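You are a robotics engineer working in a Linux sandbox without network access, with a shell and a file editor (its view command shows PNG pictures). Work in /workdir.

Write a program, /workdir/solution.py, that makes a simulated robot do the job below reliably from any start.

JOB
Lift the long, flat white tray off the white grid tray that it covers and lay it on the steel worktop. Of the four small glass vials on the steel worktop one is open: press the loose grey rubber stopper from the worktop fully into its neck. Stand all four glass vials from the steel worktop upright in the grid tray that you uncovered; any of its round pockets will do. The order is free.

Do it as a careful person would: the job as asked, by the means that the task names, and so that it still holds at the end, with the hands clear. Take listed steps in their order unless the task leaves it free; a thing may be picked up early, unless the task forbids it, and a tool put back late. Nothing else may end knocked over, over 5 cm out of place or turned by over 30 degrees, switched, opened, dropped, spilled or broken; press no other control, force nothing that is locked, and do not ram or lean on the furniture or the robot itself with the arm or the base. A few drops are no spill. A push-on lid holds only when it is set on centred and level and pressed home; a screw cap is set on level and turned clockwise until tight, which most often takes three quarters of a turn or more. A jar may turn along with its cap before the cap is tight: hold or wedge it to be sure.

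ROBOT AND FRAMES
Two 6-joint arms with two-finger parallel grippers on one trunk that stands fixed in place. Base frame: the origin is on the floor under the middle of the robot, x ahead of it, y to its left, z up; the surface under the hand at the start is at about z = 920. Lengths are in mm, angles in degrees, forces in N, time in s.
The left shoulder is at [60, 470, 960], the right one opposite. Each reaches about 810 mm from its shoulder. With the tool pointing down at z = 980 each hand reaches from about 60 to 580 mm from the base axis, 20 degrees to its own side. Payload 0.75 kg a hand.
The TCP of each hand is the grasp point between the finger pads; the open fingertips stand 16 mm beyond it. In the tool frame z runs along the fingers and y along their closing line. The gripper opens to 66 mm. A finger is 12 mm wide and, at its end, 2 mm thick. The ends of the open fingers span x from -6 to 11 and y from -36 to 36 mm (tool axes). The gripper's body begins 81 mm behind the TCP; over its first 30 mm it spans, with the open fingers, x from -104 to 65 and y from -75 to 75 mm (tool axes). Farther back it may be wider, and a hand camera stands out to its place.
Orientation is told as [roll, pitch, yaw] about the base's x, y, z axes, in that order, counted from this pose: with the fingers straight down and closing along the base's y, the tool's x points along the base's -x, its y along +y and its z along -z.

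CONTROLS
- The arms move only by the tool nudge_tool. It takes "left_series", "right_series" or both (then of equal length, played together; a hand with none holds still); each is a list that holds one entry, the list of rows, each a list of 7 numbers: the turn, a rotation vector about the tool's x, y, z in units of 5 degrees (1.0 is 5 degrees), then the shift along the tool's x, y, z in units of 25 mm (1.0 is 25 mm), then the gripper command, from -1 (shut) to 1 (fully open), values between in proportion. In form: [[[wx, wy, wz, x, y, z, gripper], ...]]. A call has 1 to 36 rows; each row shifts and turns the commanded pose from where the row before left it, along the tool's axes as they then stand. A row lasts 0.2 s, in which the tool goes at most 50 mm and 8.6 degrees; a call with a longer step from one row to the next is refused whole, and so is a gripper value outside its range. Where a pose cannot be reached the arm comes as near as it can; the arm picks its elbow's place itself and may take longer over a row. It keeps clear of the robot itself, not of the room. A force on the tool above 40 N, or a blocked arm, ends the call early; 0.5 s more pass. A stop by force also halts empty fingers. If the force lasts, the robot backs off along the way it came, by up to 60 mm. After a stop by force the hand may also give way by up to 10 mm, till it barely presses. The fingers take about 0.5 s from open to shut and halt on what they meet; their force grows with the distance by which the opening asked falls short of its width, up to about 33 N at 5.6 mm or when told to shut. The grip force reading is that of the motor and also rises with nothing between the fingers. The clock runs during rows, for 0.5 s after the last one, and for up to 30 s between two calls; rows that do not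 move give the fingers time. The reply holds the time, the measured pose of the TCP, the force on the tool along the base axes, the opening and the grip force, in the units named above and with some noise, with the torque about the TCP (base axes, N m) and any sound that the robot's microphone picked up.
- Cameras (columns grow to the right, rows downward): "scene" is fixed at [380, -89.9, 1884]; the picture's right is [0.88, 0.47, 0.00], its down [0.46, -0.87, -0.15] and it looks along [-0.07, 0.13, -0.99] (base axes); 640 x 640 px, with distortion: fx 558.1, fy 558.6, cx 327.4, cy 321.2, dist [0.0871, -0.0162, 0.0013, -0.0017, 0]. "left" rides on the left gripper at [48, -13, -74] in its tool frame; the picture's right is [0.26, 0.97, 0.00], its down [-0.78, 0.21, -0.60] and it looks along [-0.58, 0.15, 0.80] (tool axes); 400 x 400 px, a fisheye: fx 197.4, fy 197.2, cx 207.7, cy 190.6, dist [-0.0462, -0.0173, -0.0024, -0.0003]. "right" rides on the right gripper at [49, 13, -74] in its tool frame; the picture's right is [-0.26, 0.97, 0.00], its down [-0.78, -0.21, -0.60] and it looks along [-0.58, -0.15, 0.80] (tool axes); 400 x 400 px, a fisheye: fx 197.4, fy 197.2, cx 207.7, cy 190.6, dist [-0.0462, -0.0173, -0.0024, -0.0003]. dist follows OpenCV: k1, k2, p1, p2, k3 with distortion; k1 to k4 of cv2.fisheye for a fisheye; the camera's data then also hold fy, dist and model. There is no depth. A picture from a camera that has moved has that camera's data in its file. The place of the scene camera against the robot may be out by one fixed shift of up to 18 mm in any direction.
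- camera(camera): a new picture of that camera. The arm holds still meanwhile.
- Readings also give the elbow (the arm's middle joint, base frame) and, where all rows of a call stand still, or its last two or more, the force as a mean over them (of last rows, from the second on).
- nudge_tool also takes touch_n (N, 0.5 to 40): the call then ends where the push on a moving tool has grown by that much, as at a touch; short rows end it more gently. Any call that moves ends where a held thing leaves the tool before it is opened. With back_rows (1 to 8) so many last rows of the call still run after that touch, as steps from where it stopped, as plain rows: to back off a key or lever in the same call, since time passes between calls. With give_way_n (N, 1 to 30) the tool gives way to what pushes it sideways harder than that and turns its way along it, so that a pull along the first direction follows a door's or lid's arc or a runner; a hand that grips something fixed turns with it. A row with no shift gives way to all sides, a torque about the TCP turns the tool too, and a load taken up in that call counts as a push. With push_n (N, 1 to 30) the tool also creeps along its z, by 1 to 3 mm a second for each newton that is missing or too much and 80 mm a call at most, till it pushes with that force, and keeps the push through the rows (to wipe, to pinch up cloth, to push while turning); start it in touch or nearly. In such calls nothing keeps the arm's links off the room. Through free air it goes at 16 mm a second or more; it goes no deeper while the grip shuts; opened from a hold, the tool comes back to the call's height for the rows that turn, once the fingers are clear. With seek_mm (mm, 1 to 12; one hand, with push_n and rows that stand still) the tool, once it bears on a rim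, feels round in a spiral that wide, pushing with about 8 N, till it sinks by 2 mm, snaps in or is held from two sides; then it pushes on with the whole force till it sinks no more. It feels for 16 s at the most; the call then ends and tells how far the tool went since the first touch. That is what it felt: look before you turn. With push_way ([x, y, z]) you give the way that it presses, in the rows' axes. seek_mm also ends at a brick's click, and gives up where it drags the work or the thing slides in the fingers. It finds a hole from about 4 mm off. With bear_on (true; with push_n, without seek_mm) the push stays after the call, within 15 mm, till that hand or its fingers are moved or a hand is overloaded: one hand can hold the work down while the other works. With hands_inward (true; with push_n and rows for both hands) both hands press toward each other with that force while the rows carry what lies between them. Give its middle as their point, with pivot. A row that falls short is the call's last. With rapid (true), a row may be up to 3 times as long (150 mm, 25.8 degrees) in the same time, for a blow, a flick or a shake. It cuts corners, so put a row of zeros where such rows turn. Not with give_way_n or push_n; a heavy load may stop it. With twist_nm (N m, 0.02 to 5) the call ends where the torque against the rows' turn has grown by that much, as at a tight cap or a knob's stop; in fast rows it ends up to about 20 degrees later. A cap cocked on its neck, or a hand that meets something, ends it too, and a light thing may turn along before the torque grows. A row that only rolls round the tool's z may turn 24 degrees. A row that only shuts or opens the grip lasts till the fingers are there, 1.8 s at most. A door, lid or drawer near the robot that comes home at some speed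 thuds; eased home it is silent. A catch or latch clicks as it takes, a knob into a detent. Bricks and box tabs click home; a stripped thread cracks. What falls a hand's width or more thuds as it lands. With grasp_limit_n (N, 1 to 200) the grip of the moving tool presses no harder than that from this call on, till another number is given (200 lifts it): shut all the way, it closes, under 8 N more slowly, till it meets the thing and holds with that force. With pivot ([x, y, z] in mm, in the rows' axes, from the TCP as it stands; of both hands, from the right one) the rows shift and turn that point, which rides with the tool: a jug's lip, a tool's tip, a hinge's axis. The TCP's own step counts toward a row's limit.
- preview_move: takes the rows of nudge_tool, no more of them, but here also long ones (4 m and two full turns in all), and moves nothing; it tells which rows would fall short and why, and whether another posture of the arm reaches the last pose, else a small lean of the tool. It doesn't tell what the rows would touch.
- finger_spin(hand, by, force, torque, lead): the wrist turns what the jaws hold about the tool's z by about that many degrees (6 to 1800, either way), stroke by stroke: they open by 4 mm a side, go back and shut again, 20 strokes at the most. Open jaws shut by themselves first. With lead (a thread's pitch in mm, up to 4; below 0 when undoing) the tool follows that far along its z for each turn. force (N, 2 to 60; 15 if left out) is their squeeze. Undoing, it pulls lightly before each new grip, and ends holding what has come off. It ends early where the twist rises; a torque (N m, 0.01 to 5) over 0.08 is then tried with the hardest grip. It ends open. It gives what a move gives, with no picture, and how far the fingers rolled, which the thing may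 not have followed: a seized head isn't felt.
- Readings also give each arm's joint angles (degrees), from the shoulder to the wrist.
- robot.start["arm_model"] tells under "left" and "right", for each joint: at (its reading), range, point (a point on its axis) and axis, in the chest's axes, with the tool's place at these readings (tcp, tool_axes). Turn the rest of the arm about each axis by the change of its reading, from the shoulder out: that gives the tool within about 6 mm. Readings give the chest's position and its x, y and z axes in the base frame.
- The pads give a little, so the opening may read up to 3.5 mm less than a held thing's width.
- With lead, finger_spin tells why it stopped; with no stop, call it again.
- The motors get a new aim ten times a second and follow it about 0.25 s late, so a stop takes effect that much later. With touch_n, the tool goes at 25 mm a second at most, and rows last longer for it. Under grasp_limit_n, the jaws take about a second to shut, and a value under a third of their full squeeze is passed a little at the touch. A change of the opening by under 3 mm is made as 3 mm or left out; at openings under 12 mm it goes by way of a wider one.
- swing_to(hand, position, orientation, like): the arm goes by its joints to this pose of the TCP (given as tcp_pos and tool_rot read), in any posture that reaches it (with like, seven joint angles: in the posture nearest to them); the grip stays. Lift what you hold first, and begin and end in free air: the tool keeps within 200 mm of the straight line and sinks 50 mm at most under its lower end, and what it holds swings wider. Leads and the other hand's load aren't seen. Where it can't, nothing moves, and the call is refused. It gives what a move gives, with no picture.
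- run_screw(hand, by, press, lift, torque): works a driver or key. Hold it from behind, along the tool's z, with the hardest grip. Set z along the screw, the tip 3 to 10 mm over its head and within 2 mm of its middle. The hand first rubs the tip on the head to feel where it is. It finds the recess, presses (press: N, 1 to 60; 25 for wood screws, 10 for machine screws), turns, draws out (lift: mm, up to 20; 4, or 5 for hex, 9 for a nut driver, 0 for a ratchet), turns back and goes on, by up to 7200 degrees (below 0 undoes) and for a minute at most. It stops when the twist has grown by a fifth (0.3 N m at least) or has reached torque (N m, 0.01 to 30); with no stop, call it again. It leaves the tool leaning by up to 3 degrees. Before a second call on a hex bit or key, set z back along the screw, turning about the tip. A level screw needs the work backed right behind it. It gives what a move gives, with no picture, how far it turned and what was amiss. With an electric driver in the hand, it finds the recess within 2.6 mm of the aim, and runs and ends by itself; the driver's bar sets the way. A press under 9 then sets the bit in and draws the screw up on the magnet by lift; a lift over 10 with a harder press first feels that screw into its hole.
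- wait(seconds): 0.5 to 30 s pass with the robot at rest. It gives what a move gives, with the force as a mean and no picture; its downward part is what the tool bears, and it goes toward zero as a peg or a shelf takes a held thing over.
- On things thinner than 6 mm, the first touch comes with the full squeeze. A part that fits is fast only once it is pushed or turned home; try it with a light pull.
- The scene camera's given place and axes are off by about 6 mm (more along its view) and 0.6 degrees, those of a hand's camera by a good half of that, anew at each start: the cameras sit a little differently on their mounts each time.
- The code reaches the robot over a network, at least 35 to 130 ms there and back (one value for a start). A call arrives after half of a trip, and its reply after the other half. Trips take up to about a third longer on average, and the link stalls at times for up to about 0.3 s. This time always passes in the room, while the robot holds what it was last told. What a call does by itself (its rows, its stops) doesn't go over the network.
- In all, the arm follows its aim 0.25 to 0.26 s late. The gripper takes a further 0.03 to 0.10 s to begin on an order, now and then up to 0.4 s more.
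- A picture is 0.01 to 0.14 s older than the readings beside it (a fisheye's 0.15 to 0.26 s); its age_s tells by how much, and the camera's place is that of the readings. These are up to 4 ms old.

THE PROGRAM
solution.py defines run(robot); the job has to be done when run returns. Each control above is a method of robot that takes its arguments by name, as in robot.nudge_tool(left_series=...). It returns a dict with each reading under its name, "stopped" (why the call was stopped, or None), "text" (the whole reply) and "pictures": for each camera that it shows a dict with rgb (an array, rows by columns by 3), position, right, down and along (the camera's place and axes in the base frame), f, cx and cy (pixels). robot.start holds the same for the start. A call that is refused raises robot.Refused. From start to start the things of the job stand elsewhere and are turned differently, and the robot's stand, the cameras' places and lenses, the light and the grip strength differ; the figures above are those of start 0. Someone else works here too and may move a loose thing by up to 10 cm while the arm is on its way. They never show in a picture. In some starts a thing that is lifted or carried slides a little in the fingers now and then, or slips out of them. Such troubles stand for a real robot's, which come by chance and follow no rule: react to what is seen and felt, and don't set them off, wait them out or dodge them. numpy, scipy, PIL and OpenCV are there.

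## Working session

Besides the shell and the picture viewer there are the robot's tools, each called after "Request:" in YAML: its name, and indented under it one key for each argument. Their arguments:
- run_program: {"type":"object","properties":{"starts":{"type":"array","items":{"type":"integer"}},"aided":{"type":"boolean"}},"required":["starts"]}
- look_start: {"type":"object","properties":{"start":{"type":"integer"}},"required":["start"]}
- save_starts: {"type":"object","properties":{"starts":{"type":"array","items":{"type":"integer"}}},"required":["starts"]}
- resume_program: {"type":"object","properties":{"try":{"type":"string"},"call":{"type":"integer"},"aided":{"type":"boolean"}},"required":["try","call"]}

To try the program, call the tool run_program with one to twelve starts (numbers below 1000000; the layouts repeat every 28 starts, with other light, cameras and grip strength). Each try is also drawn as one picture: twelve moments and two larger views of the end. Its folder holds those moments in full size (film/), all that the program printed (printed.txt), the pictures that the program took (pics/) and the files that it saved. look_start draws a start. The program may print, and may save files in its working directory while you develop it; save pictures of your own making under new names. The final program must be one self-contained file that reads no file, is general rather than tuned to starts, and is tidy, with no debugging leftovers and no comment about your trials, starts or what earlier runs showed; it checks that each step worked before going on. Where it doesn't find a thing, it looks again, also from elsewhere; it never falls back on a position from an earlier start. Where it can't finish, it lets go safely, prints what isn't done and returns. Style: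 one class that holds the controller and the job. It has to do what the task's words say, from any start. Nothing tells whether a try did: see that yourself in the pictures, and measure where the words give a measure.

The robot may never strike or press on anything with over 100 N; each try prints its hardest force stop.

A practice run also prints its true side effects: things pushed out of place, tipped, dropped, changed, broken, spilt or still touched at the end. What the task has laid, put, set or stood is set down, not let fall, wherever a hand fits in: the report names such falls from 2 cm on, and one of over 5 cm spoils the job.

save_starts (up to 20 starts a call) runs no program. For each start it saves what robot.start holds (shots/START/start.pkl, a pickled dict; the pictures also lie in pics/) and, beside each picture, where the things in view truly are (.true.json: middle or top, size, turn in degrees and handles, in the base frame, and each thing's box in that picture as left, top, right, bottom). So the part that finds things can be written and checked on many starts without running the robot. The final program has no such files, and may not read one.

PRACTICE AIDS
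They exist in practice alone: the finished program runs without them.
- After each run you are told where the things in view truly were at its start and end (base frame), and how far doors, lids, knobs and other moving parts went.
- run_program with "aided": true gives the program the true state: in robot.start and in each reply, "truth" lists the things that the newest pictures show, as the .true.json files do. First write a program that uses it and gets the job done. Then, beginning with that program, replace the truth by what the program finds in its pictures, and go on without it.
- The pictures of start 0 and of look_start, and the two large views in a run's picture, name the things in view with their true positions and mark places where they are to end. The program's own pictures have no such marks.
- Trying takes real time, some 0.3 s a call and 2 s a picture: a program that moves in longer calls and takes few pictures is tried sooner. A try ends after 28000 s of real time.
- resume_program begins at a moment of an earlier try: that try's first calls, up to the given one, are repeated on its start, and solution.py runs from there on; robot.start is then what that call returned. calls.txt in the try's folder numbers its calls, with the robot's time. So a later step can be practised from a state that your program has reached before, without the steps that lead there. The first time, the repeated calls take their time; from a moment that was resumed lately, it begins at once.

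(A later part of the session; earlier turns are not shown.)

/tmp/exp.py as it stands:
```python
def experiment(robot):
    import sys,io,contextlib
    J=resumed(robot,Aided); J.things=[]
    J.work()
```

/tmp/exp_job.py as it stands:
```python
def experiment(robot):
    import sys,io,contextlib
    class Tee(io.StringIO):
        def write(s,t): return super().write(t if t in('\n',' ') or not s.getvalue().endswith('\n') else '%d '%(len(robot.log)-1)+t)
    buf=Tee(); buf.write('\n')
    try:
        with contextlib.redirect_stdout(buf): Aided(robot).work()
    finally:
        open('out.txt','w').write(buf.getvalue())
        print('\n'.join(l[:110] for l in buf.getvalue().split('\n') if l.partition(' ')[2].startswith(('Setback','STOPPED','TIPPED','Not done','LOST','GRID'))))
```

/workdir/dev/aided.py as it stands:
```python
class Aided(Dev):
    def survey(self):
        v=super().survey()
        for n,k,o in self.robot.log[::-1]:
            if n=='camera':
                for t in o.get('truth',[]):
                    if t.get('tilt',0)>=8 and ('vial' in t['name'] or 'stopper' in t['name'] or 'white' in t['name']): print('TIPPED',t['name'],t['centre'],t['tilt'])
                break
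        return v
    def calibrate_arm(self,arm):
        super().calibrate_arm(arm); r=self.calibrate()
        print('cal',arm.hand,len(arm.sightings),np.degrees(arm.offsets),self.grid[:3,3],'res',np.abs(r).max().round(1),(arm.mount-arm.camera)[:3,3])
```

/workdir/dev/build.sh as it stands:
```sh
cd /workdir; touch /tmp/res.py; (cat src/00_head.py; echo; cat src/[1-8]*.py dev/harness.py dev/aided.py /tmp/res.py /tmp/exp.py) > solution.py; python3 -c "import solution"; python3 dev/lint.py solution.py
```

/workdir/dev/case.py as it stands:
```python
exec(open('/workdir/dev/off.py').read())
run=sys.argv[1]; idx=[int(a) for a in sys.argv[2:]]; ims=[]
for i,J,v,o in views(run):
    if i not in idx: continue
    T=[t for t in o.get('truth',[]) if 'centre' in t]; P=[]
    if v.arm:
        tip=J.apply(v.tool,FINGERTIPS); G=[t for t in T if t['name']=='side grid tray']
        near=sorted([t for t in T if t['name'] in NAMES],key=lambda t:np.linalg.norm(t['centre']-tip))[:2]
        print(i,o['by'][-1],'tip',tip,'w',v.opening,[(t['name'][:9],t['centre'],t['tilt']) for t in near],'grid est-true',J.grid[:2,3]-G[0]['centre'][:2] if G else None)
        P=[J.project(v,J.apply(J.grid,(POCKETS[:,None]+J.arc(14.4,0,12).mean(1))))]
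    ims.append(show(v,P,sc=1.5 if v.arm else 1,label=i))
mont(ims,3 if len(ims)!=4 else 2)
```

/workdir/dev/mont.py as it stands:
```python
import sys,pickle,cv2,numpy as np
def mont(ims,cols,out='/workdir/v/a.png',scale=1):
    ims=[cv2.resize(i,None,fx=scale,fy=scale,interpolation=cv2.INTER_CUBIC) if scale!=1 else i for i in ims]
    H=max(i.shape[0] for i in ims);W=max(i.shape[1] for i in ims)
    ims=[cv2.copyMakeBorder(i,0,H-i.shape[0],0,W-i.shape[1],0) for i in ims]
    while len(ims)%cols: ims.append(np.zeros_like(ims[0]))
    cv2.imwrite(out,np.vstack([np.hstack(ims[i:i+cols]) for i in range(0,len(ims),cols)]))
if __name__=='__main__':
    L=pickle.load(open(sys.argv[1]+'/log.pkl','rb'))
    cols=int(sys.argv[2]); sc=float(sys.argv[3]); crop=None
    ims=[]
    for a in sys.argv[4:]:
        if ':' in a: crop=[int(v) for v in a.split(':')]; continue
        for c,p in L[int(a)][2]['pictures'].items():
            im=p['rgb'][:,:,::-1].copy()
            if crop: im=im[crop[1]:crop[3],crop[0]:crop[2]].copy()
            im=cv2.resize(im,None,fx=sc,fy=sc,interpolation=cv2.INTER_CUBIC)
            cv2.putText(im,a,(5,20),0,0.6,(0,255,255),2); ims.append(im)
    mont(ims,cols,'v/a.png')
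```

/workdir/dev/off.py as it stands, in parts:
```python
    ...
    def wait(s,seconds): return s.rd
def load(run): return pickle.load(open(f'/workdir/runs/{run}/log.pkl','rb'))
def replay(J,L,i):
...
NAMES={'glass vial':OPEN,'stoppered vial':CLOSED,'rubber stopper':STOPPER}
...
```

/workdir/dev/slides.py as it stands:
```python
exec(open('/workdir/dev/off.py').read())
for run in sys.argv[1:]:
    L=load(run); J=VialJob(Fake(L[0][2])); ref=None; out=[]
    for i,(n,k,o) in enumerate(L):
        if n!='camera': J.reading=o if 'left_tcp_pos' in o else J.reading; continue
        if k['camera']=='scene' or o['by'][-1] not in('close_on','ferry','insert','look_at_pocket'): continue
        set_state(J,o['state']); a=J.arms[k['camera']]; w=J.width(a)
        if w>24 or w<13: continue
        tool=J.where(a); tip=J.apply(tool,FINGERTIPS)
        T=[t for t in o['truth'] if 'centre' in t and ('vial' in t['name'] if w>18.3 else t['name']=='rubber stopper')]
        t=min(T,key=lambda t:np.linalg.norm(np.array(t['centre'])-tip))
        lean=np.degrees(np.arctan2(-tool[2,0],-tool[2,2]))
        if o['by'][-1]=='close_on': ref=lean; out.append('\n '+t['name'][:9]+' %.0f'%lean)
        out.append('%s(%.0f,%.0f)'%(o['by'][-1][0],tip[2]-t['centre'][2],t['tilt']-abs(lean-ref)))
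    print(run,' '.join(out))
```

```bash
cd /workdir; head -24 runs/029_start8/printed.txt; cp /tmp/exp_job.py /tmp/exp.py; : > /tmp/res.py; sh dev/build.sh
```

```text
tray [ 431.04  147.26  948.13] 0.81 12
survey stoppered 536,346 0.84; stoppered 519,-54 0.84; open vial 448,-43 0.84; stoppered 359,-152 0.81; stopper 330,-51 0.82;
tray check [ 0.  0.  0.] 0.62
tray check [ 0.  0.  0.] 0.64
width 21.8 [  4.    34.57  23.73]
tray above 0.3588019975611587 [ 368.37  467.64  920.13] 10.328522645712802
tray [ 369.45  459.95  920.13] 0.73 30
filled [] 0.0
survey stoppered 536,346 0.85; stoppered 519,-55 0.84; open vial 447,-43 0.83; stoppered 358,-152 0.82; stopper 329,-52 0.82;
cal right 5 [-1.41 -0.1  -0.03  2.8  -0.35  2.07] [ 438.27  153.4   947.37] res 1.8 [ 0.3   0.02 -0.07]
tray [ 373.08  466.49  919.37] 0.73 30
filled [] 0.01
survey stoppered 541,353 0.85; stoppered 525,-47 0.84; open vial 454,-36 0.84; stoppered 366,-146 0.82; stopper 336,-45 0.84;
stow open vial [454.   -36.2  919.37] right 0 36
measured open vial [ 1.2 -3.2  0. ] 0.74
measured open vial [ 0.   0.2 -0.2] 0.7
measured open vial [ 0.  -0.2 -0.4] 0.77
width 20.4 [ 13.97   0.53  41.39]
pocket [-0.64 -0.51 -1.31] 13
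insert 0 8.0 -2.5 [  0.6    0.52 -10.47]
above floor 0.9
tray [ 373.08  466.49  919.37] 0.73 30
filled [ 0.28] 0.02
survey stoppered 541,353 0.85; stoppered 525,-47 0.84; stoppered 365,-145 0.82; stopper 336,-45 0.83;
```

View /workdir/runs/029_start8/film.png

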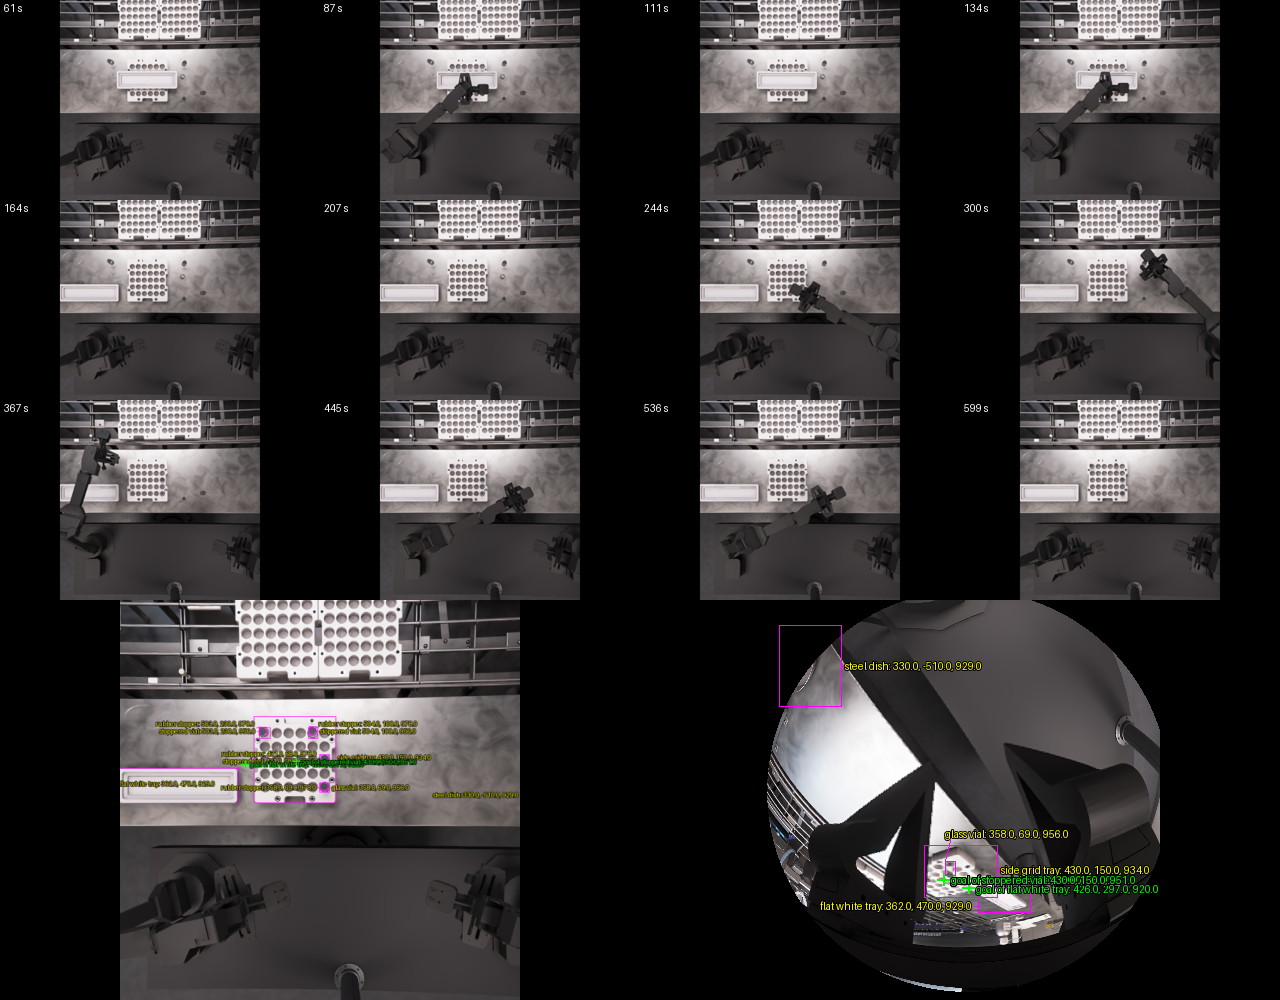

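Request:
run_program:
  starts: [7,8,9,11,13,15,16,17]
  aided: true

```text
start 7: the program ran to its end; ended at 562 s after 357 calls; force stops 0; side effects: none; picture: runs/030_start7/film.png
truly, at the start (base frame, mm): flat white tray middle [430.0, 50.0, 957.0], turned -90.0 degrees; steel worktop top [426.0, 197.0, 920.0], turned -90.0 degrees; glass vial middle [546.0, -258.0, 944.0], turned -87.0 degrees; side grid tray middle [430.0, 50.0, 934.0], turned -90.0 degrees; stoppered vial middle [530.0, 250.0, 944.0], turned -90.0 degrees; stoppered vial middle [520.0, -150.0, 944.0], turned -90.0 degrees; stoppered vial middle [360.0, -250.0, 944.0], turned -90.0 degrees; rubber stopper middle [360.0, -250.0, 966.0], turned -90.0 degrees; rubber stopper middle [330.0, -150.0, 925.0], turned -90.0 degrees; rubber stopper middle [520.0, -150.0, 966.0], turned -90.0 degrees; rubber stopper middle [530.0, 250.0, 966.0], turned -90.0 degrees
truly, at the end (base frame, mm): flat white tray middle [361.0, 370.0, 929.0], turned -90.0 degrees; steel worktop top [426.0, 197.0, 920.0], turned -90.0 degrees; glass vial middle [356.0, -30.0, 956.0], turned -55.0 degrees; side grid tray middle [430.0, 50.0, 934.0], turned -90.0 degrees; stoppered vial middle [429.0, 131.0, 956.0], turned -109.0 degrees; stoppered vial middle [430.0, -31.0, 956.0], turned -74.0 degrees; stoppered vial middle [503.0, -32.0, 956.0], turned -81.0 degrees; rubber stopper middle [356.0, -30.0, 978.0], turned -82.0 degrees; rubber stopper middle [429.0, 131.0, 978.0], turned -109.0 degrees; rubber stopper middle [430.0, -31.0, 978.0], turned -74.0 degrees; rubber stopper middle [503.0, -32.0, 978.0], turned -81.0 degrees
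truly, parts that move: lane stop peg slides from 0 (shut) to 25 (open) mm: 0 at the start, 0 to 0 on the way, 0 at the end; main switch turns from 0 (shut) to 60 (open) degrees: 60 at the start, 60 to 60 on the way, 60 at the end; infeed switch turns from 0 (shut) to 60 (open) degrees: 0 at the start, 0 to 0 on the way, 0 at the end

start 8: the program ran to its end; ended at 810 s after 443 calls; force stops 0; side effects: sample vial tipped; picture: runs/030_start8/film.png
truly, at the start (base frame, mm): flat white tray middle [430.0, 150.0, 957.0], turned -90.0 degrees; steel worktop top [426.0, 297.0, 920.0], turned -90.0 degrees; glass vial middle [449.0, -41.0, 944.0], turned 58.0 degrees; side grid tray middle [430.0, 150.0, 934.0], turned -90.0 degrees; stoppered vial middle [530.0, 350.0, 944.0], turned -90.0 degrees; stoppered vial middle [520.0, -50.0, 944.0], turned -90.0 degrees; stoppered vial middle [360.0, -150.0, 944.0], turned -90.0 degrees; rubber stopper middle [360.0, -150.0, 966.0], turned -90.0 degrees; rubber stopper middle [330.0, -50.0, 925.0], turned -90.0 degrees; rubber stopper middle [530.0, 350.0, 966.0], turned -90.0 degrees; rubber stopper middle [520.0, -50.0, 966.0], turned -90.0 degrees; lane stop peg middle [670.0, 455.0, 928.0], slid to 0.0 (shut 0.0, open 25.0)
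truly, at the end (base frame, mm): flat white tray middle [362.0, 470.0, 929.0], turned -90.0 degrees; steel worktop top [426.0, 297.0, 920.0], turned -90.0 degrees; glass vial middle [357.0, 68.0, 956.0], turned 72.0 degrees; side grid tray middle [430.0, 150.0, 934.0], turned -90.0 degrees; stoppered vial middle [503.0, 231.0, 956.0], turned -103.0 degrees; stoppered vial middle [430.0, 69.0, 956.0], turned -77.0 degrees; stoppered vial middle [369.0, -151.0, 931.0], turned -159.0 degrees; rubber stopper middle [357.0, 68.0, 978.0], turned -80.0 degrees; rubber stopper middle [377.0, -172.0, 930.0], turned -159.0 degrees; rubber stopper middle [430.0, 69.0, 978.0], turned -77.0 degrees; steel dish middle [330.0, -510.0, 929.0], turned -90.0 degrees; rubber stopper middle [503.0, 231.0, 978.0], turned -103.0 degrees
truly, parts that move: lane stop peg slides from 0 (shut) to 25 (open) mm: 0 at the start, 0 to 0 on the way, 0 at the end; infeed switch turns from 0 (shut) to 60 (open) degrees: 0 at the start, 0 to 0 on the way, 0 at the end; main switch turns from 0 (shut) to 60 (open) degrees: 60 at the start, 60 to 60 on the way, 60 at the end; fill button slides from 0 (shut) to 4 (open) mm: -0 at the start, -0 to -0 on the way, -0 at the end; outfeed switch turns from 0 (shut) to 60 (open) degrees: 0 at the start, 0 to 0 on the way, 0 at the end
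248 STOPPED 248 stopped in row 11 (left hand): the held thing left the tool; the commanded pose is now the mea
249 Setback: the stoppered vial is not in the fingers
256 TIPPED stoppered vial [369.0, -151.0, 931.0] 93
256 TIPPED rubber stopper [377.0, -172.0, 930.0] 93
259 Setback: the stoppered vial is not where it was
263 TIPPED stoppered vial [369.0, -151.0, 931.0] 93
263 TIPPED rubber stopper [377.0, -172.0, 930.0] 93
266 Setback: the stoppered vial is not where it was
270 TIPPED stoppered vial [369.0, -151.0, 931.0] 93
270 TIPPED rubber stopper [377.0, -172.0, 930.0] 93
317 TIPPED stoppered vial [369.0, -151.0, 931.0] 93
317 TIPPED rubber stopper [377.0, -172.0, 930.0] 93
333 TIPPED stoppered vial [369.0, -151.0, 931.0] 93
333 TIPPED rubber stopper [377.0, -172.0, 930.0] 93
351 Setback: no loose stoppered vial was found
355 TIPPED stoppered vial [369.0, -151.0, 931.0] 93
355 TIPPED rubber stopper [377.0, -172.0, 930.0] 93
373 Setback: no loose stoppered vial was found
377 TIPPED stoppered vial [369.0, -151.0, 931.0] 93
377 TIPPED rubber stopper [377.0, -172.0, 930.0] 93
395 Setback: no loose stoppered vial was found
399 TIPPED stoppered vial [369.0, -151.0, 931.0] 93
399 TIPPED rubber stopper [377.0, -172.0, 930.0] 93
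417 Setback: no loose stoppered vial was found
421 TIPPED stoppered vial [369.0, -151.0, 931.0] 93
421 TIPPED rubber stopper [377.0, -172.0, 930.0] 93
439 Setback: no loose stoppered vial was found
443 TIPPED stoppered vial [369.0, -151.0, 931.0] 93
443 TIPPED rubber stopper [377.0, -172.0, 930.0] 93
443 Not done: only 3 of the four vials stand in the grid

start 9: the program ran to its end; ended at 545 s after 340 calls; force stops 0; side effects: none; picture: runs/030_start9/film.png
truly, at the start (base frame, mm): flat white tray middle [430.0, 50.0, 957.0], turned -90.0 degrees; steel worktop top [427.0, 197.0, 920.0], turned -90.0 degrees; glass vial middle [503.0, -263.0, 944.0], turned -6.0 degrees; side grid tray middle [430.0, 50.0, 934.0], turned -90.0 degrees; stoppered vial middle [530.0, 250.0, 944.0], turned -90.0 degrees; stoppered vial middle [520.0, -150.0, 944.0], turned -90.0 degrees; stoppered vial middle [360.0, -250.0, 944.0], turned -90.0 degrees; rubber stopper middle [330.0, -150.0, 925.0], turned -90.0 degrees; rubber stopper middle [360.0, -250.0, 966.0], turned -90.0 degrees; rubber stopper middle [520.0, -150.0, 966.0], turned -90.0 degrees; rubber stopper middle [530.0, 250.0, 966.0], turned -90.0 degrees
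truly, at the end (base frame, mm): flat white tray middle [372.0, 370.0, 929.0], turned -91.0 degrees; steel worktop top [427.0, 197.0, 920.0], turned -90.0 degrees; glass vial middle [358.0, -31.0, 956.0], turned 26.0 degrees; side grid tray middle [430.0, 50.0, 934.0], turned -90.0 degrees; stoppered vial middle [429.0, 132.0, 956.0], turned -108.0 degrees; stoppered vial middle [430.0, -32.0, 956.0], turned -74.0 degrees; stoppered vial middle [504.0, -31.0, 956.0], turned -81.0 degrees; rubber stopper middle [358.0, -31.0, 978.0], turned -81.0 degrees; rubber stopper middle [429.0, 132.0, 978.0], turned -108.0 degrees; rubber stopper middle [430.0, -32.0, 978.0], turned -74.0 degrees
truly, parts that move: lane stop peg slides from 0 (shut) to 25 (open) mm: 0 at the start, 0 to 0 on the way, 0 at the end; main switch turns from 0 (shut) to 60 (open) degrees: 60 at the start, 60 to 60 on the way, 60 at the end; infeed switch turns from 0 (shut) to 60 (open) degrees: 0 at the start, 0 to 0 on the way, 0 at the end

start 11: the program ran to its end; ended at 937 s after 540 calls; force stops 1, the hardest at 40 N; side effects: none; picture: runs/030_start11/film.png
truly, at the start (base frame, mm): flat white tray middle [430.0, 50.0, 957.0], turned -90.0 degrees; steel worktop top [426.0, 197.0, 920.0], turned -90.0 degrees; glass vial middle [357.0, -295.0, 944.0], turned -12.0 degrees; side grid tray middle [430.0, 50.0, 934.0], turned -90.0 degrees; stoppered vial middle [530.0, 250.0, 944.0], turned -90.0 degrees; stoppered vial middle [520.0, -150.0, 944.0], turned -90.0 degrees; stoppered vial middle [360.0, -250.0, 944.0], turned -90.0 degrees; rubber stopper middle [360.0, -250.0, 966.0], turned -90.0 degrees; rubber stopper middle [330.0, -150.0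, 925.0], turned -90.0 degrees; rubber stopper middle [520.0, -150.0, 966.0], turned -90.0 degrees; rubber stopper middle [530.0, 250.0, 966.0], turned -90.0 degrees
truly, at the end (base frame, mm): flat white tray middle [369.0, 371.0, 929.0], turned -90.0 degrees; steel worktop top [426.0, 197.0, 920.0], turned -90.0 degrees; glass vial middle [358.0, -30.0, 956.0], turned -12.0 degrees; side grid tray middle [430.0, 50.0, 934.0], turned -90.0 degrees; stoppered vial middle [429.0, 132.0, 956.0], turned -108.0 degrees; stoppered vial middle [430.0, -31.0, 956.0], turned -75.0 degrees; stoppered vial middle [503.0, -32.0, 956.0], turned -81.0 degrees; rubber stopper middle [360.0, -24.0, 985.0], turned -166.0 degrees; rubber stopper middle [429.0, 132.0, 978.0], turned -108.0 degrees; rubber stopper middle [430.0, -31.0, 978.0], turned -75.0 degrees; rubber stopper middle [503.0, -32.0, 978.0], turned -81.0 degrees
truly, parts that move: lane stop peg slides from 0 (shut) to 25 (open) mm: 0 at the start, 0 to 0 on the way, 0 at the end; infeed switch turns from 0 (shut) to 60 (open) degrees: 0 at the start, 0 to 0 on the way, 0 at the end; main switch turns from 0 (shut) to 60 (open) degrees: 60 at the start, 60 to 60 on the way, 60 at the end; outfeed switch turns from 0 (shut) to 60 (open) degrees: 0 at the start, 0 to 0 on the way, 0 at the end; fill button slides from 0 (shut) to 4 (open) mm: -0 at the start, -0 to -0 on the way, -0 at the end
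321 TIPPED rubber stopper [296.0, -2.0, 925.0] 180
338 Setback: the stopper is not in the fingers
345 TIPPED rubber stopper [296.0, -1.0, 925.0] 180
361 Setback: the stopper is not in the fingers
368 TIPPED rubber stopper [295.0, -1.0, 925.0] 180
381 Setback: the stopper is not in the fingers
388 TIPPED rubber stopper [295.0, 0.0, 925.0] 180
430 TIPPED rubber stopper [358.0, -28.0, 985.0] 180
443 STOPPED 443 stopped in row 4 (right hand): the force on the tool passed its limit at 40 N (the readings ar
448 Setback: the stopper did not snap home
452 TIPPED rubber stopper [360.0, -24.0, 985.0] 180
470 Setback: no loose stopper was found
474 TIPPED rubber stopper [360.0, -24.0, 985.0] 180
492 Setback: no loose stopper was found
496 TIPPED rubber stopper [360.0, -24.0, 985.0] 180
514 Setback: no loose stopper was found
518 TIPPED rubber stopper [360.0, -24.0, 985.0] 180
536 Setback: no loose stopper was found
540 TIPPED rubber stopper [360.0, -24.0, 985.0] 180
540 Not done: the stopper is not pressed home

start 13: the program ran to its end; ended at 541 s after 340 calls; force stops 1, the hardest at 40 N; side effects: none; picture: runs/030_start13/film.png
truly, at the start (base frame, mm): flat white tray middle [430.0, 100.0, 957.0], turned -90.0 degrees; steel worktop top [427.0, 247.0, 920.0], turned -90.0 degrees; glass vial middle [548.0, -206.0, 944.0], turned -99.0 degrees; side grid tray middle [430.0, 100.0, 934.0], turned -90.0 degrees; stoppered vial middle [530.0, 300.0, 944.0], turned -90.0 degrees; stoppered vial middle [520.0, -100.0, 944.0], turned -90.0 degrees; stoppered vial middle [360.0, -200.0, 944.0], turned -90.0 degrees; rubber stopper middle [360.0, -200.0, 966.0], turned -90.0 degrees; rubber stopper middle [330.0, -100.0, 925.0], turned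 -90.0 degrees; rubber stopper middle [520.0, -100.0, 966.0], turned -90.0 degrees; rubber stopper middle [530.0, 300.0, 966.0], turned -90.0 degrees; steel dish middle [330.0, -560.0, 929.0], turned -90.0 degrees
truly, at the end (base frame, mm): flat white tray middle [368.0, 421.0, 929.0], turned -90.0 degrees; steel worktop top [427.0, 247.0, 920.0], turned -90.0 degrees; glass vial middle [357.0, 18.0, 956.0], turned -67.0 degrees; side grid tray middle [430.0, 100.0, 934.0], turned -90.0 degrees; stoppered vial middle [465.0, 181.0, 956.0], turned -104.0 degrees; stoppered vial middle [430.0, 18.0, 956.0], turned -75.0 degrees; stoppered vial middle [503.0, 18.0, 956.0], turned -84.0 degrees; rubber stopper middle [357.0, 18.0, 978.0], turned -77.0 degrees; rubber stopper middle [465.0, 181.0, 978.0], turned -104.0 degrees; rubber stopper middle [430.0, 18.0, 978.0], turned -75.0 degrees; steel dish middle [330.0, -560.0, 929.0], turned -90.0 degrees
truly, parts that move: lane stop peg slides from 0 (shut) to 25 (open) mm: 0 at the start, 0 to 0 on the way, 0 at the end
333 STOPPED 333 stopped in row 6 (left hand): the force on the tool passed its limit at 40 N (the readings are

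start 15: the program ran to its end; ended at 548 s after 341 calls; force stops 1, the hardest at 40 N; side effects: none; picture: runs/030_start15/film.png
truly, at the start (base frame, mm): flat white tray middle [430.0, 50.0, 957.0], turned -90.0 degrees; steel worktop top [427.0, 197.0, 920.0], turned -90.0 degrees; glass vial middle [353.0, -194.0, 944.0], turned 101.0 degrees; side grid tray middle [430.0, 50.0, 934.0], turned -90.0 degrees; stoppered vial middle [530.0, 250.0, 944.0], turned -90.0 degrees; stoppered vial middle [520.0, -150.0, 944.0], turned -90.0 degrees; stoppered vial middle [360.0, -250.0, 944.0], turned -90.0 degrees; rubber stopper middle [360.0, -250.0, 966.0], turned -90.0 degrees; rubber stopper middle [330.0, -150.0, 925.0], turned -90.0 degrees; rubber stopper middle [520.0, -150.0, 966.0], turned -90.0 degrees; rubber stopper middle [530.0, 250.0, 966.0], turned -90.0 degrees
truly, at the end (base frame, mm): flat white tray middle [361.0, 431.0, 929.0], turned -90.0 degrees; steel worktop top [427.0, 197.0, 920.0], turned -90.0 degrees; glass vial middle [357.0, -31.0, 956.0], turned 93.0 degrees; side grid tray middle [430.0, 50.0, 934.0], turned -90.0 degrees; stoppered vial middle [429.0, 131.0, 956.0], turned -108.0 degrees; stoppered vial middle [430.0, -31.0, 956.0], turned -74.0 degrees; stoppered vial middle [504.0, -31.0, 956.0], turned -81.0 degrees; rubber stopper middle [357.0, -31.0, 978.0], turned -79.0 degrees; rubber stopper middle [429.0, 131.0, 978.0], turned -108.0 degrees; rubber stopper middle [430.0, -31.0, 978.0], turned -74.0 degrees; rubber stopper middle [504.0, -31.0, 978.0], turned -81.0 degrees
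truly, parts that move: lane stop peg slides from 0 (shut) to 25 (open) mm: 0 at the start, 0 to 0 on the way, 0 at the end; infeed switch turns from 0 (shut) to 60 (open) degrees: 0 at the start, 0 to 0 on the way, 0 at the end; main switch turns from 0 (shut) to 60 (open) degrees: 60 at the start, 60 to 60 on the way, 60 at the end
335 STOPPED 335 stopped in row 6 (right hand): the force on the tool passed its limit at 40 N (the readings ar

start 16: the program ran to its end; ended at 550 s after 347 calls; force stops 1, the hardest at 40 N; side effects: none; picture: runs/030_start16/film.png
truly, at the start (base frame, mm): flat white tray middle [430.0, 50.0, 957.0], turned -90.0 degrees; steel worktop top [426.0, 197.0, 920.0], turned -90.0 degrees; glass vial middle [437.0, -150.0, 944.0], turned 46.0 degrees; side grid tray middle [430.0, 50.0, 934.0], turned -90.0 degrees; stoppered vial middle [530.0, 250.0, 944.0], turned -90.0 degrees; stoppered vial middle [520.0, -150.0, 944.0], turned -90.0 degrees; stoppered vial middle [360.0, -250.0, 944.0], turned -90.0 degrees; rubber stopper middle [330.0, -150.0, 925.0], turned -90.0 degrees; rubber stopper middle [360.0, -250.0, 966.0], turned -90.0 degrees; rubber stopper middle [520.0, -150.0, 966.0], turned -90.0 degrees; rubber stopper middle [530.0, 250.0, 966.0], turned -90.0 degrees
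truly, at the end (base frame, mm): flat white tray middle [362.0, 371.0, 929.0], turned -90.0 degrees; steel worktop top [426.0, 197.0, 920.0], turned -90.0 degrees; glass vial middle [358.0, -30.0, 956.0], turned 63.0 degrees; side grid tray middle [430.0, 50.0, 934.0], turned -90.0 degrees; stoppered vial middle [466.0, 131.0, 956.0], turned -106.0 degrees; stoppered vial middle [431.0, -30.0, 956.0], turned -74.0 degrees; stoppered vial middle [504.0, -31.0, 956.0], turned -81.0 degrees; rubber stopper middle [358.0, -30.0, 978.0], turned -82.0 degrees; rubber stopper middle [466.0, 131.0, 978.0], turned -106.0 degrees; rubber stopper middle [431.0, -30.0, 978.0], turned -74.0 degrees; rubber stopper middle [504.0, -31.0, 978.0], turned -81.0 degrees
truly, parts that move: lane stop peg slides from 0 (shut) to 25 (open) mm: 0 at the start, 0 to 0 on the way, 0 at the end; main switch turns from 0 (shut) to 60 (open) degrees: 60 at the start, 60 to 60 on the way, 60 at the end
340 STOPPED 340 stopped in row 5 (right hand): the force on the tool passed its limit at 40 N (the readings ar

start 17: the program ran to its end; ended at 554 s after 344 calls; force stops 1, the hardest at 40 N; side effects: none; picture: runs/030_start17/film.png
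truly, at the start (base frame, mm): flat white tray middle [430.0, 50.0, 957.0], turned -90.0 degrees; steel worktop top [426.0, 197.0, 920.0], turned -90.0 degrees; glass vial middle [412.0, -157.0, 944.0], turned 100.0 degrees; side grid tray middle [430.0, 50.0, 934.0], turned -90.0 degrees; stoppered vial middle [530.0, 250.0, 944.0], turned -90.0 degrees; stoppered vial middle [520.0, -150.0, 944.0], turned -90.0 degrees; stoppered vial middle [360.0, -250.0, 944.0], turned -90.0 degrees; rubber stopper middle [360.0, -250.0, 966.0], turned -90.0 degrees; rubber stopper middle [330.0, -150.0, 925.0], turned -90.0 degrees; rubber stopper middle [520.0, -150.0, 966.0], turned -90.0 degrees; rubber stopper middle [530.0, 250.0, 966.0], turned -90.0 degrees
truly, at the end (base frame, mm): flat white tray middle [365.0, 370.0, 929.0], turned -90.0 degrees; steel worktop top [426.0, 197.0, 920.0], turned -90.0 degrees; glass vial middle [356.0, -30.0, 956.0], turned 114.0 degrees; side grid tray middle [430.0, 50.0, 934.0], turned -90.0 degrees; stoppered vial middle [429.0, 131.0, 956.0], turned -108.0 degrees; stoppered vial middle [430.0, -32.0, 956.0], turned -74.0 degrees; stoppered vial middle [503.0, -32.0, 956.0], turned -81.0 degrees; rubber stopper middle [356.0, -30.0, 978.0], turned -80.0 degrees; rubber stopper middle [429.0, 131.0, 978.0], turned -108.0 degrees; rubber stopper middle [430.0, -32.0, 978.0], turned -74.0 degrees; rubber stopper middle [503.0, -32.0, 978.0], turned -81.0 degrees
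truly, parts that move: lane stop peg slides from 0 (shut) to 25 (open) mm: 0 at the start, 0 to 0 on the way, 0 at the end; infeed switch turns from 0 (shut) to 60 (open) degrees: 0 at the start, 0 to 0 on the way, 0 at the end
337 STOPPED 337 stopped in row 5 (right hand): the force on the tool passed its limit at 40 N (the readings ar
```

```bash
cd /workdir; grep -n "" runs/030_start8/out.txt | sed -n 38,62p | cut -c1-170; python3 dev/slides.py 030_start8; echo; grep -E "^(29[0-9]|3[0-4][0-9]) " runs/030_start11/out.txt | cut -c1-170; python3 dev/slides.py 030_start11
```

```text
38:188 filled [ 0.29  0.24] 0.08
39:188 survey stoppered 538,350 0.85; stoppered 364,-149 0.83; stopper 334,-49 0.83;
40:188 stow stoppered vial [ 538.    349.8   919.98] left 29 5
41:191 measured stoppered vial [-2.2  0.2  0. ] 0.9
42:194 measured stoppered vial [ 0.  0.  0.] 0.93
43:203 measured stoppered vial [ 0.   0.2  0.4] 0.94
44:204 width 20.1 [  2.73   0.49  39.78]
45:213 pocket [-0.9   0.85  0.39] 12
46:223 insert 0 8.0 0.1 [-0.35 -0.16 -7.92]
47:229 above floor 0.4
48:235 tray [ 370.61  460.98  919.98] 0.78 30
49:235 filled [ 0.3   0.23  0.34] 0.07
50:235 survey stoppered 364,-149 0.82; stopper 334,-49 0.84;
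51:235 stow stoppered vial [ 363.6  -149.2   919.98] left 25 59
52:238 measured stoppered vial [ 5. -1.  0.] 0.75
53:241 measured stoppered vial [ 0.   0.   0.2] 0.75
54:244 measured stoppered vial [ 0.   0.2  0. ] 0.57
55:245 width 19.4 [ 20.78   0.83  38.16]
56:248 STOPPED 248 stopped in row 11 (left hand): the held thing left the tool; the commanded pose is now the measured one
57:249 Setback: the stoppered vial is not in the fingers
58:256 tray [ 370.61  460.98  919.98] 0.78 30
59:256 filled [ 0.31  0.24  0.33] 0.07
60:256 survey stoppered 334,-47 0.64; stopper 381,-171 0.43;
61:256 TIPPED stoppered vial [369.0, -151.0, 931.0] 93
62:256 TIPPED rubber stopper [377.0, -172.0, 930.0] 93
030_start8 
 glass via -0 c(8,0) 
 glass via 25 c(2,0) f(2,-0) l(2,0) i(2,-1) 
 stoppered 30 c(1,0) f(1,-0) l(1,-0) i(1,3) 
 stoppered -1 c(-1,0) f(-1,0) l(-1,-0) i(-1,-0) 
 stoppered 40 c(4,1) 
 rubber st 10 c(-1,0) f(-1,-0) l(-1,0) i(-1,-0)

293 measured stopper [-0.6  0.   0.2] 0.87
294 width 16.1 [ 3.45 -0.17 20.27]
302 pocket [ 0.08 -0.93 -0.09] 11
302 vial [ 0.6  0.   0. ] 0.49
302 in hand [ 0.2  0.   0. ] 0.52
313 insert 0 3.6 0.3 [ 0.47  0.79 -3.3 ]
321 tray [ 370.63  358.52  919.61] 0.75 30
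321 filled [ 0.25  0.53  0.52  0.45] 0.08
321 capped 0.71
321 survey stopper 297,-3 0.84;
321 TIPPED rubber stopper [296.0, -2.0, 925.0] 180
321 stopper [297.    -2.8  919.61] right 35
324 measured stopper [-5.6 -0.6  0. ] 0.64
327 measured stopper [ 0.   0.  -0.6] 0.64
337 measured stopper [ 0.   0.  -0.2] 0.56
338 width 10.9 [ 3.84 -0.12 21.24]
338 Setback: the stopper is not in the fingers
345 tray [ 370.63  358.52  919.61] 0.75 30
345 filled [ 0.25  0.53  0.52  0.44] 0.07
345 survey stopper 297,-2 0.86;
345 TIPPED rubber stopper [296.0, -1.0, 925.0] 180
345 stopper [296.8   -2.   919.61] right 35
348 measured stopper [-5.2 -1.4  0. ] 0.62
030_start11 
 stoppered 0 c(8,0) 
 glass via 0 c(2,0) f(2,1) l(3,0) i(2,1) 
 stoppered 10 c(2,0) f(3,-1) l(3,0) i(3,-1) 
 stoppered -0 c(-1,0) f(-1,0) l(-0,-0) i(-0,-0) 
 stoppered 25 c(3,0) f(3,-0) l(3,-0) i(3,-0) 
 rubber st -0 c(-3,1) f(-3,0) l(-2,0) i(-2,1) 
 rubber st 5 c(-4,176) f(-5,163) l(-5,172) i(-4,176)
```

```bash
cd /workdir; python3 - <<'E'
exec(open('dev/off.py').read())
for run,a,b in (('030_start8',243,257),('030_start11',300,322)):
    L=load(run)
    for i in range(a,b):
        n,k,o=L[i]
        if n=='camera':
            print(i,n,k,[(t['name'][:9],t['centre'],t['tilt']) for t in o['truth'] if t['name'] in NAMES and (t['centre'][1]<-100 or (run[-1]=='1' and t['centre'][0]<380 and t['centre'][1]<20))])
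        else:
            h='left' if run[-1]=='8' else 'right'
            print(i,n,len(k.get(h+'_series',[[]])[0]),o['time_s'],o[h+'_tcp_pos'],o[h+'_tool_rot'],o[h+'_gripper_width'],o[h+'_gripper_force'],o[h+'_wrist_force'],[l for l in o['text'].split('\n') if not l.startswith(('left','right','chest','time'))])
E
python3 dev/case.py 030_start8 241 244 247 250
```

```text
243 wait 0 407.2 [359.1, -139.8, 958.0] [1.0, -38.1, -64.4] 40.1 0.1 [-10.7, 23.4, -3.8] []
244 camera {'camera': 'left'} [('stoppered', [360.0, -150.0, 944.0], 0), ('rubber st', [360.0, -150.0, 966.0], 0)]
245 nudge_tool 6 409.5 [359.2, -139.9, 958.4] [1.0, -38.1, -64.4] 19.4 19.4 [-11.9, 24.2, -0.2] []
246 wait 0 410.6 [359.2, -140.0, 958.4] [1.0, -38.1, -64.4] 19.4 19.5 [-11.1, 21.6, 0.3] []
247 camera {'camera': 'left'} [('stoppered', [359.0, -150.0, 944.0], 1), ('rubber st', [360.0, -150.0, 967.0], 1)]
248 nudge_tool 11 413.8 [359.3, -139.9, 987.8] [1.5, -40.5, -65.0] 16.3 0.0 [-0.3, 4.9, -1.9] ['stopped in row 11 (left hand): the held thing left the tool; the commanded pose is now the measured one']
249 swing_to 0 414.5 [359.2, -139.9, 987.2] [1.5, -40.5, -65.0] 16.3 0.0 [9.1, -15.8, 6.5] []
250 camera {'camera': 'scene'} [('stoppered', [369.0, -151.0, 931.0], 93), ('rubber st', [377.0, -172.0, 930.0], 93)]
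251 nudge_tool 5 417.0 [358.8, -139.4, 985.6] [1.7, -40.2, -65.1] 40.1 0.0 [-8.8, 20.2, -5.6] []
252 nudge_tool 8 419.1 [357.5, -138.3, 1006.0] [1.6, -41.7, -65.0] 40.1 0.0 [7.2, -11.9, -2.9] []
253 nudge_tool 3 420.3 [356.8, -137.9, 1017.5] [1.3, -42.9, -64.8] 40.1 0.0 [2.8, -4.7, -3.9] []
254 nudge_tool 29 426.7 [128.5, 238.6, 1123.4] [1.2, 0.8, -73.3] 40.1 0.0 [0.2, -2.6, 3.7] []
255 swing_to 0 427.4 [128.5, 238.6, 1123.4] [1.3, 0.8, -73.3] 40.1 0.1 [2.2, -2.6, -1.9] []
256 camera {'camera': 'scene'} [('stoppered', [369.0, -151.0, 931.0], 93), ('rubber st', [377.0, -172.0, 930.0], 93)]
300 nudge_tool 16 487.6 [355.1, -30.1, 1023.5] [2.1, -2.4, 57.8] 16.1 29.0 [3.3, 6.2, 3.3] []
301 wait 0 488.8 [355.1, -30.2, 1023.4] [2.1, -2.4, 57.8] 16.1 29.2 [2.4, 4.9, 2.3] []
302 camera {'camera': 'right'} [('glass via', [357.0, -31.0, 956.0], 0), ('rubber st', [355.0, -31.0, 1007.0], 3)]
303 nudge_tool 5 490.5 [356.2, -29.3, 1015.8] [2.0, -2.0, 57.7] 16.1 29.3 [1.7, 1.2, 6.3] []
304 nudge_tool 2 491.6 [356.0, -29.4, 1011.5] [2.0, -1.4, 57.7] 17.2 33.0 [-5.1, -7.7, -1.3] []
305 nudge_tool 2 492.6 [356.5, -28.9, 1010.7] [2.0, -1.5, 57.7] 17.4 33.1 [3.9, 5.4, 7.7] []
306 nudge_tool 9 495.0 [357.8, -29.7, 1006.5] [2.1, -0.9, 57.5] 17.4 33.1 [-9.7, -14.4, -4.5] []
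307 nudge_tool 9 497.4 [358.2, -29.3, 1007.0] [2.1, -0.8, 57.5] 17.4 32.7 [-3.2, -4.3, -0.6] []
308 nudge_tool 9 499.8 [357.2, -30.2, 1005.8] [2.1, -0.4, 57.5] 17.4 33.0 [-16.9, -24.1, -10.1] []
309 nudge_tool 3 501.1 [358.3, -28.7, 1000.9] [2.1, -0.4, 57.5] 17.4 33.3 [-11.3, -15.0, -4.3] []
310 nudge_tool 2 502.1 [358.7, -28.9, 999.0] [2.0, -0.1, 57.5] 17.4 33.3 [-5.0, -8.8, -1.1] []
311 nudge_tool 2 503.1 [358.7, -28.9, 998.8] [2.0, -0.1, 57.5] 17.4 33.3 [0.3, 0.5, 3.8] []
312 nudge_tool 2 504.1 [358.7, -28.8, 998.5] [2.0, -0.1, 57.5] 17.4 32.5 [-3.7, -7.0, 2.0] []
313 nudge_tool 2 505.1 [358.3, -29.0, 998.0] [2.0, 0.1, 57.5] 17.4 33.0 [-14.8, -21.0, -6.9] []
314 wait 0 506.2 [358.2, -29.0, 998.0] [2.1, 0.3, 57.5] 17.4 32.8 [-4.4, -6.3, 1.9] []
315 camera {'camera': 'right'} [('glass via', [357.0, -32.0, 956.0], 1), ('rubber st', [358.0, -31.0, 982.0], 1)]
316 nudge_tool 5 508.4 [358.3, -28.9, 997.1] [2.1, 0.3, 57.5] 34.3 0.1 [-5.7, -10.0, -0.1] []
317 nudge_tool 8 510.6 [357.2, -30.7, 1015.7] [2.0, -1.7, 57.5] 34.3 0.0 [13.7, 20.2, 4.7] []
318 nudge_tool 3 511.8 [357.3, -31.1, 1024.7] [1.9, -2.8, 57.5] 34.3 0.0 [18.2, 25.3, 7.2] []
319 nudge_tool 24 517.2 [124.3, -230.0, 1126.2] [2.0, -1.0, 75.9] 34.3 0.1 [1.6, 1.8, 4.5] []
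320 swing_to 0 518.1 [124.5, -229.8, 1126.2] [2.0, -1.0, 75.9] 34.3 0.2 [1.2, 4.1, 3.5] []
321 camera {'camera': 'scene'} [('glass via', [357.0, -31.0, 956.0], 0), ('rubber st', [296.0, -2.0, 925.0], 180)]
241 remeasure tip [ 368.11 -149.79  981.06] w 40.1 [('rubber st', [360.0, -150.0, 966.0], 0), ('stoppered', [360.0, -150.0, 944.0], 0)] grid est-true [ 5.94 -0.11]
244 remeasure tip [ 367.5  -149.75  947.26] w 40.1 [('stoppered', [360.0, -150.0, 944.0], 0), ('rubber st', [360.0, -150.0, 966.0], 0)] grid est-true [ 5.94 -0.11]
247 close_on tip [ 367.59 -149.95  947.66] w 19.4 [('stoppered', [359.0, -150.0, 944.0], 1), ('rubber st', [360.0, -150.0, 967.0], 1)] grid est-true [ 5.94 -0.11]
```

View /workdir/v/a.png

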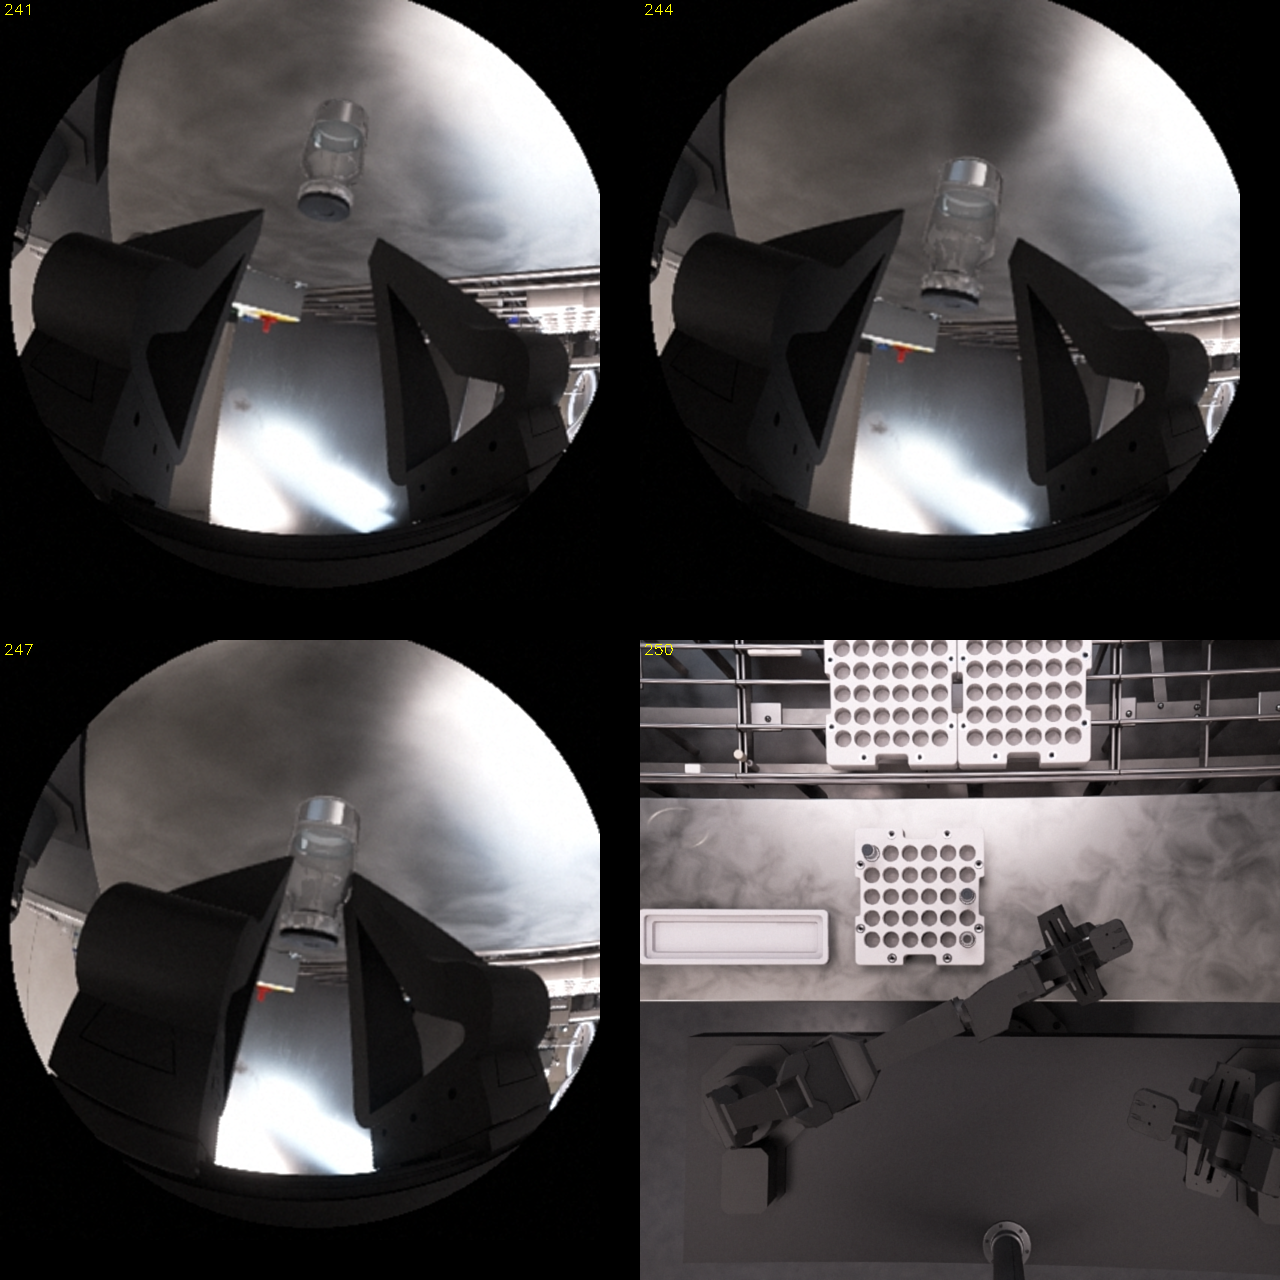

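```bash
cd /workdir; python3 dev/mont.py runs/030_start11 2 3.2 100:70:300:230 296 302 315 >/dev/null; ls runs/030_start11/film; python3 - <<'E'
exec(open('dev/off.py').read())
import glob
for run in sorted(os.listdir('runs')):
    if int(run[:3])<26 or not os.path.exists(f'runs/{run}/log.pkl'): continue
    L=load(run); out=[]; on=False
    for i,(n,k,o) in enumerate(L):
        if n=='nudge_tool':
            h='left' if 'left_series' in k else 'right'; g=(k[h+'_series'][0][-1][-1]+1)*33
            if abs(g-11)<.01:
                w=o[h+'_gripper_width']
                if not out or out[-1]!=w: out.append(w)
                on=True
        if n=='camera' and o.get('by',[''])[-1]=='insert' and abs(g-11)<.01:
            T=[t for t in o['truth'] if t['name'] in('rubber stopper','glass vial')]; v=[t for t in T if t['name']=='glass vial']
            if v: 
                s=min([t for t in T if t is not v[0]],key=lambda t:np.linalg.norm(np.subtract(t['centre'],v[0]['centre']))); out.append((np.subtract(s['centre'],v[0]['centre']).tolist(),s['tilt'],v[0]['tilt']))
    if out: print(run,out)
E
```

```text
00_0s.png
01_44s.png
02_110s.png
03_173s.png
04_270s.png
05_401s.png
06_549s.png
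07_607s.png
08_708s.png
09_786s.png
10_890s.png
11_937s.png
026_start14 [16.2, 17.1, 17.5, ([0.0, 1.0, 25.0], 0, 1)]
026_start5 [16.1, 17.2, 17.4, ([0.0, 1.0, 26.0], 1, 0)]
026_start8 [16.3, 17.3, 17.7, ([0.0, 1.0, 28.0], 2, 0)]
027_start0 [16.1, 16.3, 17.3, ([0.0, 0.0, 26.0], 5, 0)]
027_start2 [15.9, 17.1, 17.4, ([0.0, 0.0, 25.0], 1, 0)]
027_start4 [16.0, 17.0, 17.3, ([0.0, 1.0, 24.0], 1, 0)]
027_start6 [16.4, 16.1, 17.1, 17.4, ([1.0, 0.0, 26.0], 1, 0)]
029_start8 [16.3, 16.7, 17.7, ([-1.0, 1.0, 26.0], 1, 0)]
030_start11 [16.1, 17.2, 17.4, ([1.0, 1.0, 26.0], 1, 1), 10.9, 16.1, 16.9, 17.4, ([1.0, 3.0, 29.0], 176, 1)]
030_start13 [16.3, 17.0, 17.6, ([0.0, 1.0, 25.0], 1, 1)]
030_start15 [16.1, 16.5, 17.4, ([0.0, 0.0, 24.0], 1, 0)]
030_start16 [16.3, 16.8, 17.5, ([1.0, 0.0, 27.0], 1, 1)]
030_start17 [15.8, 16.2, 16.5, 17.5, ([0.0, 0.0, 27.0], 0, 0)]
030_start7 [16.1, 16.8, 17.4, ([0.0, 0.0, 27.0], 1, 0)]
030_start8 [16.7, 17.3, 17.7, ([0.0, 0.0, 25.0], 0, 0)]
030_start9 [16.0, 17.3, 17.5, ([0.0, 0.0, 24.0], 1, 0)]
```

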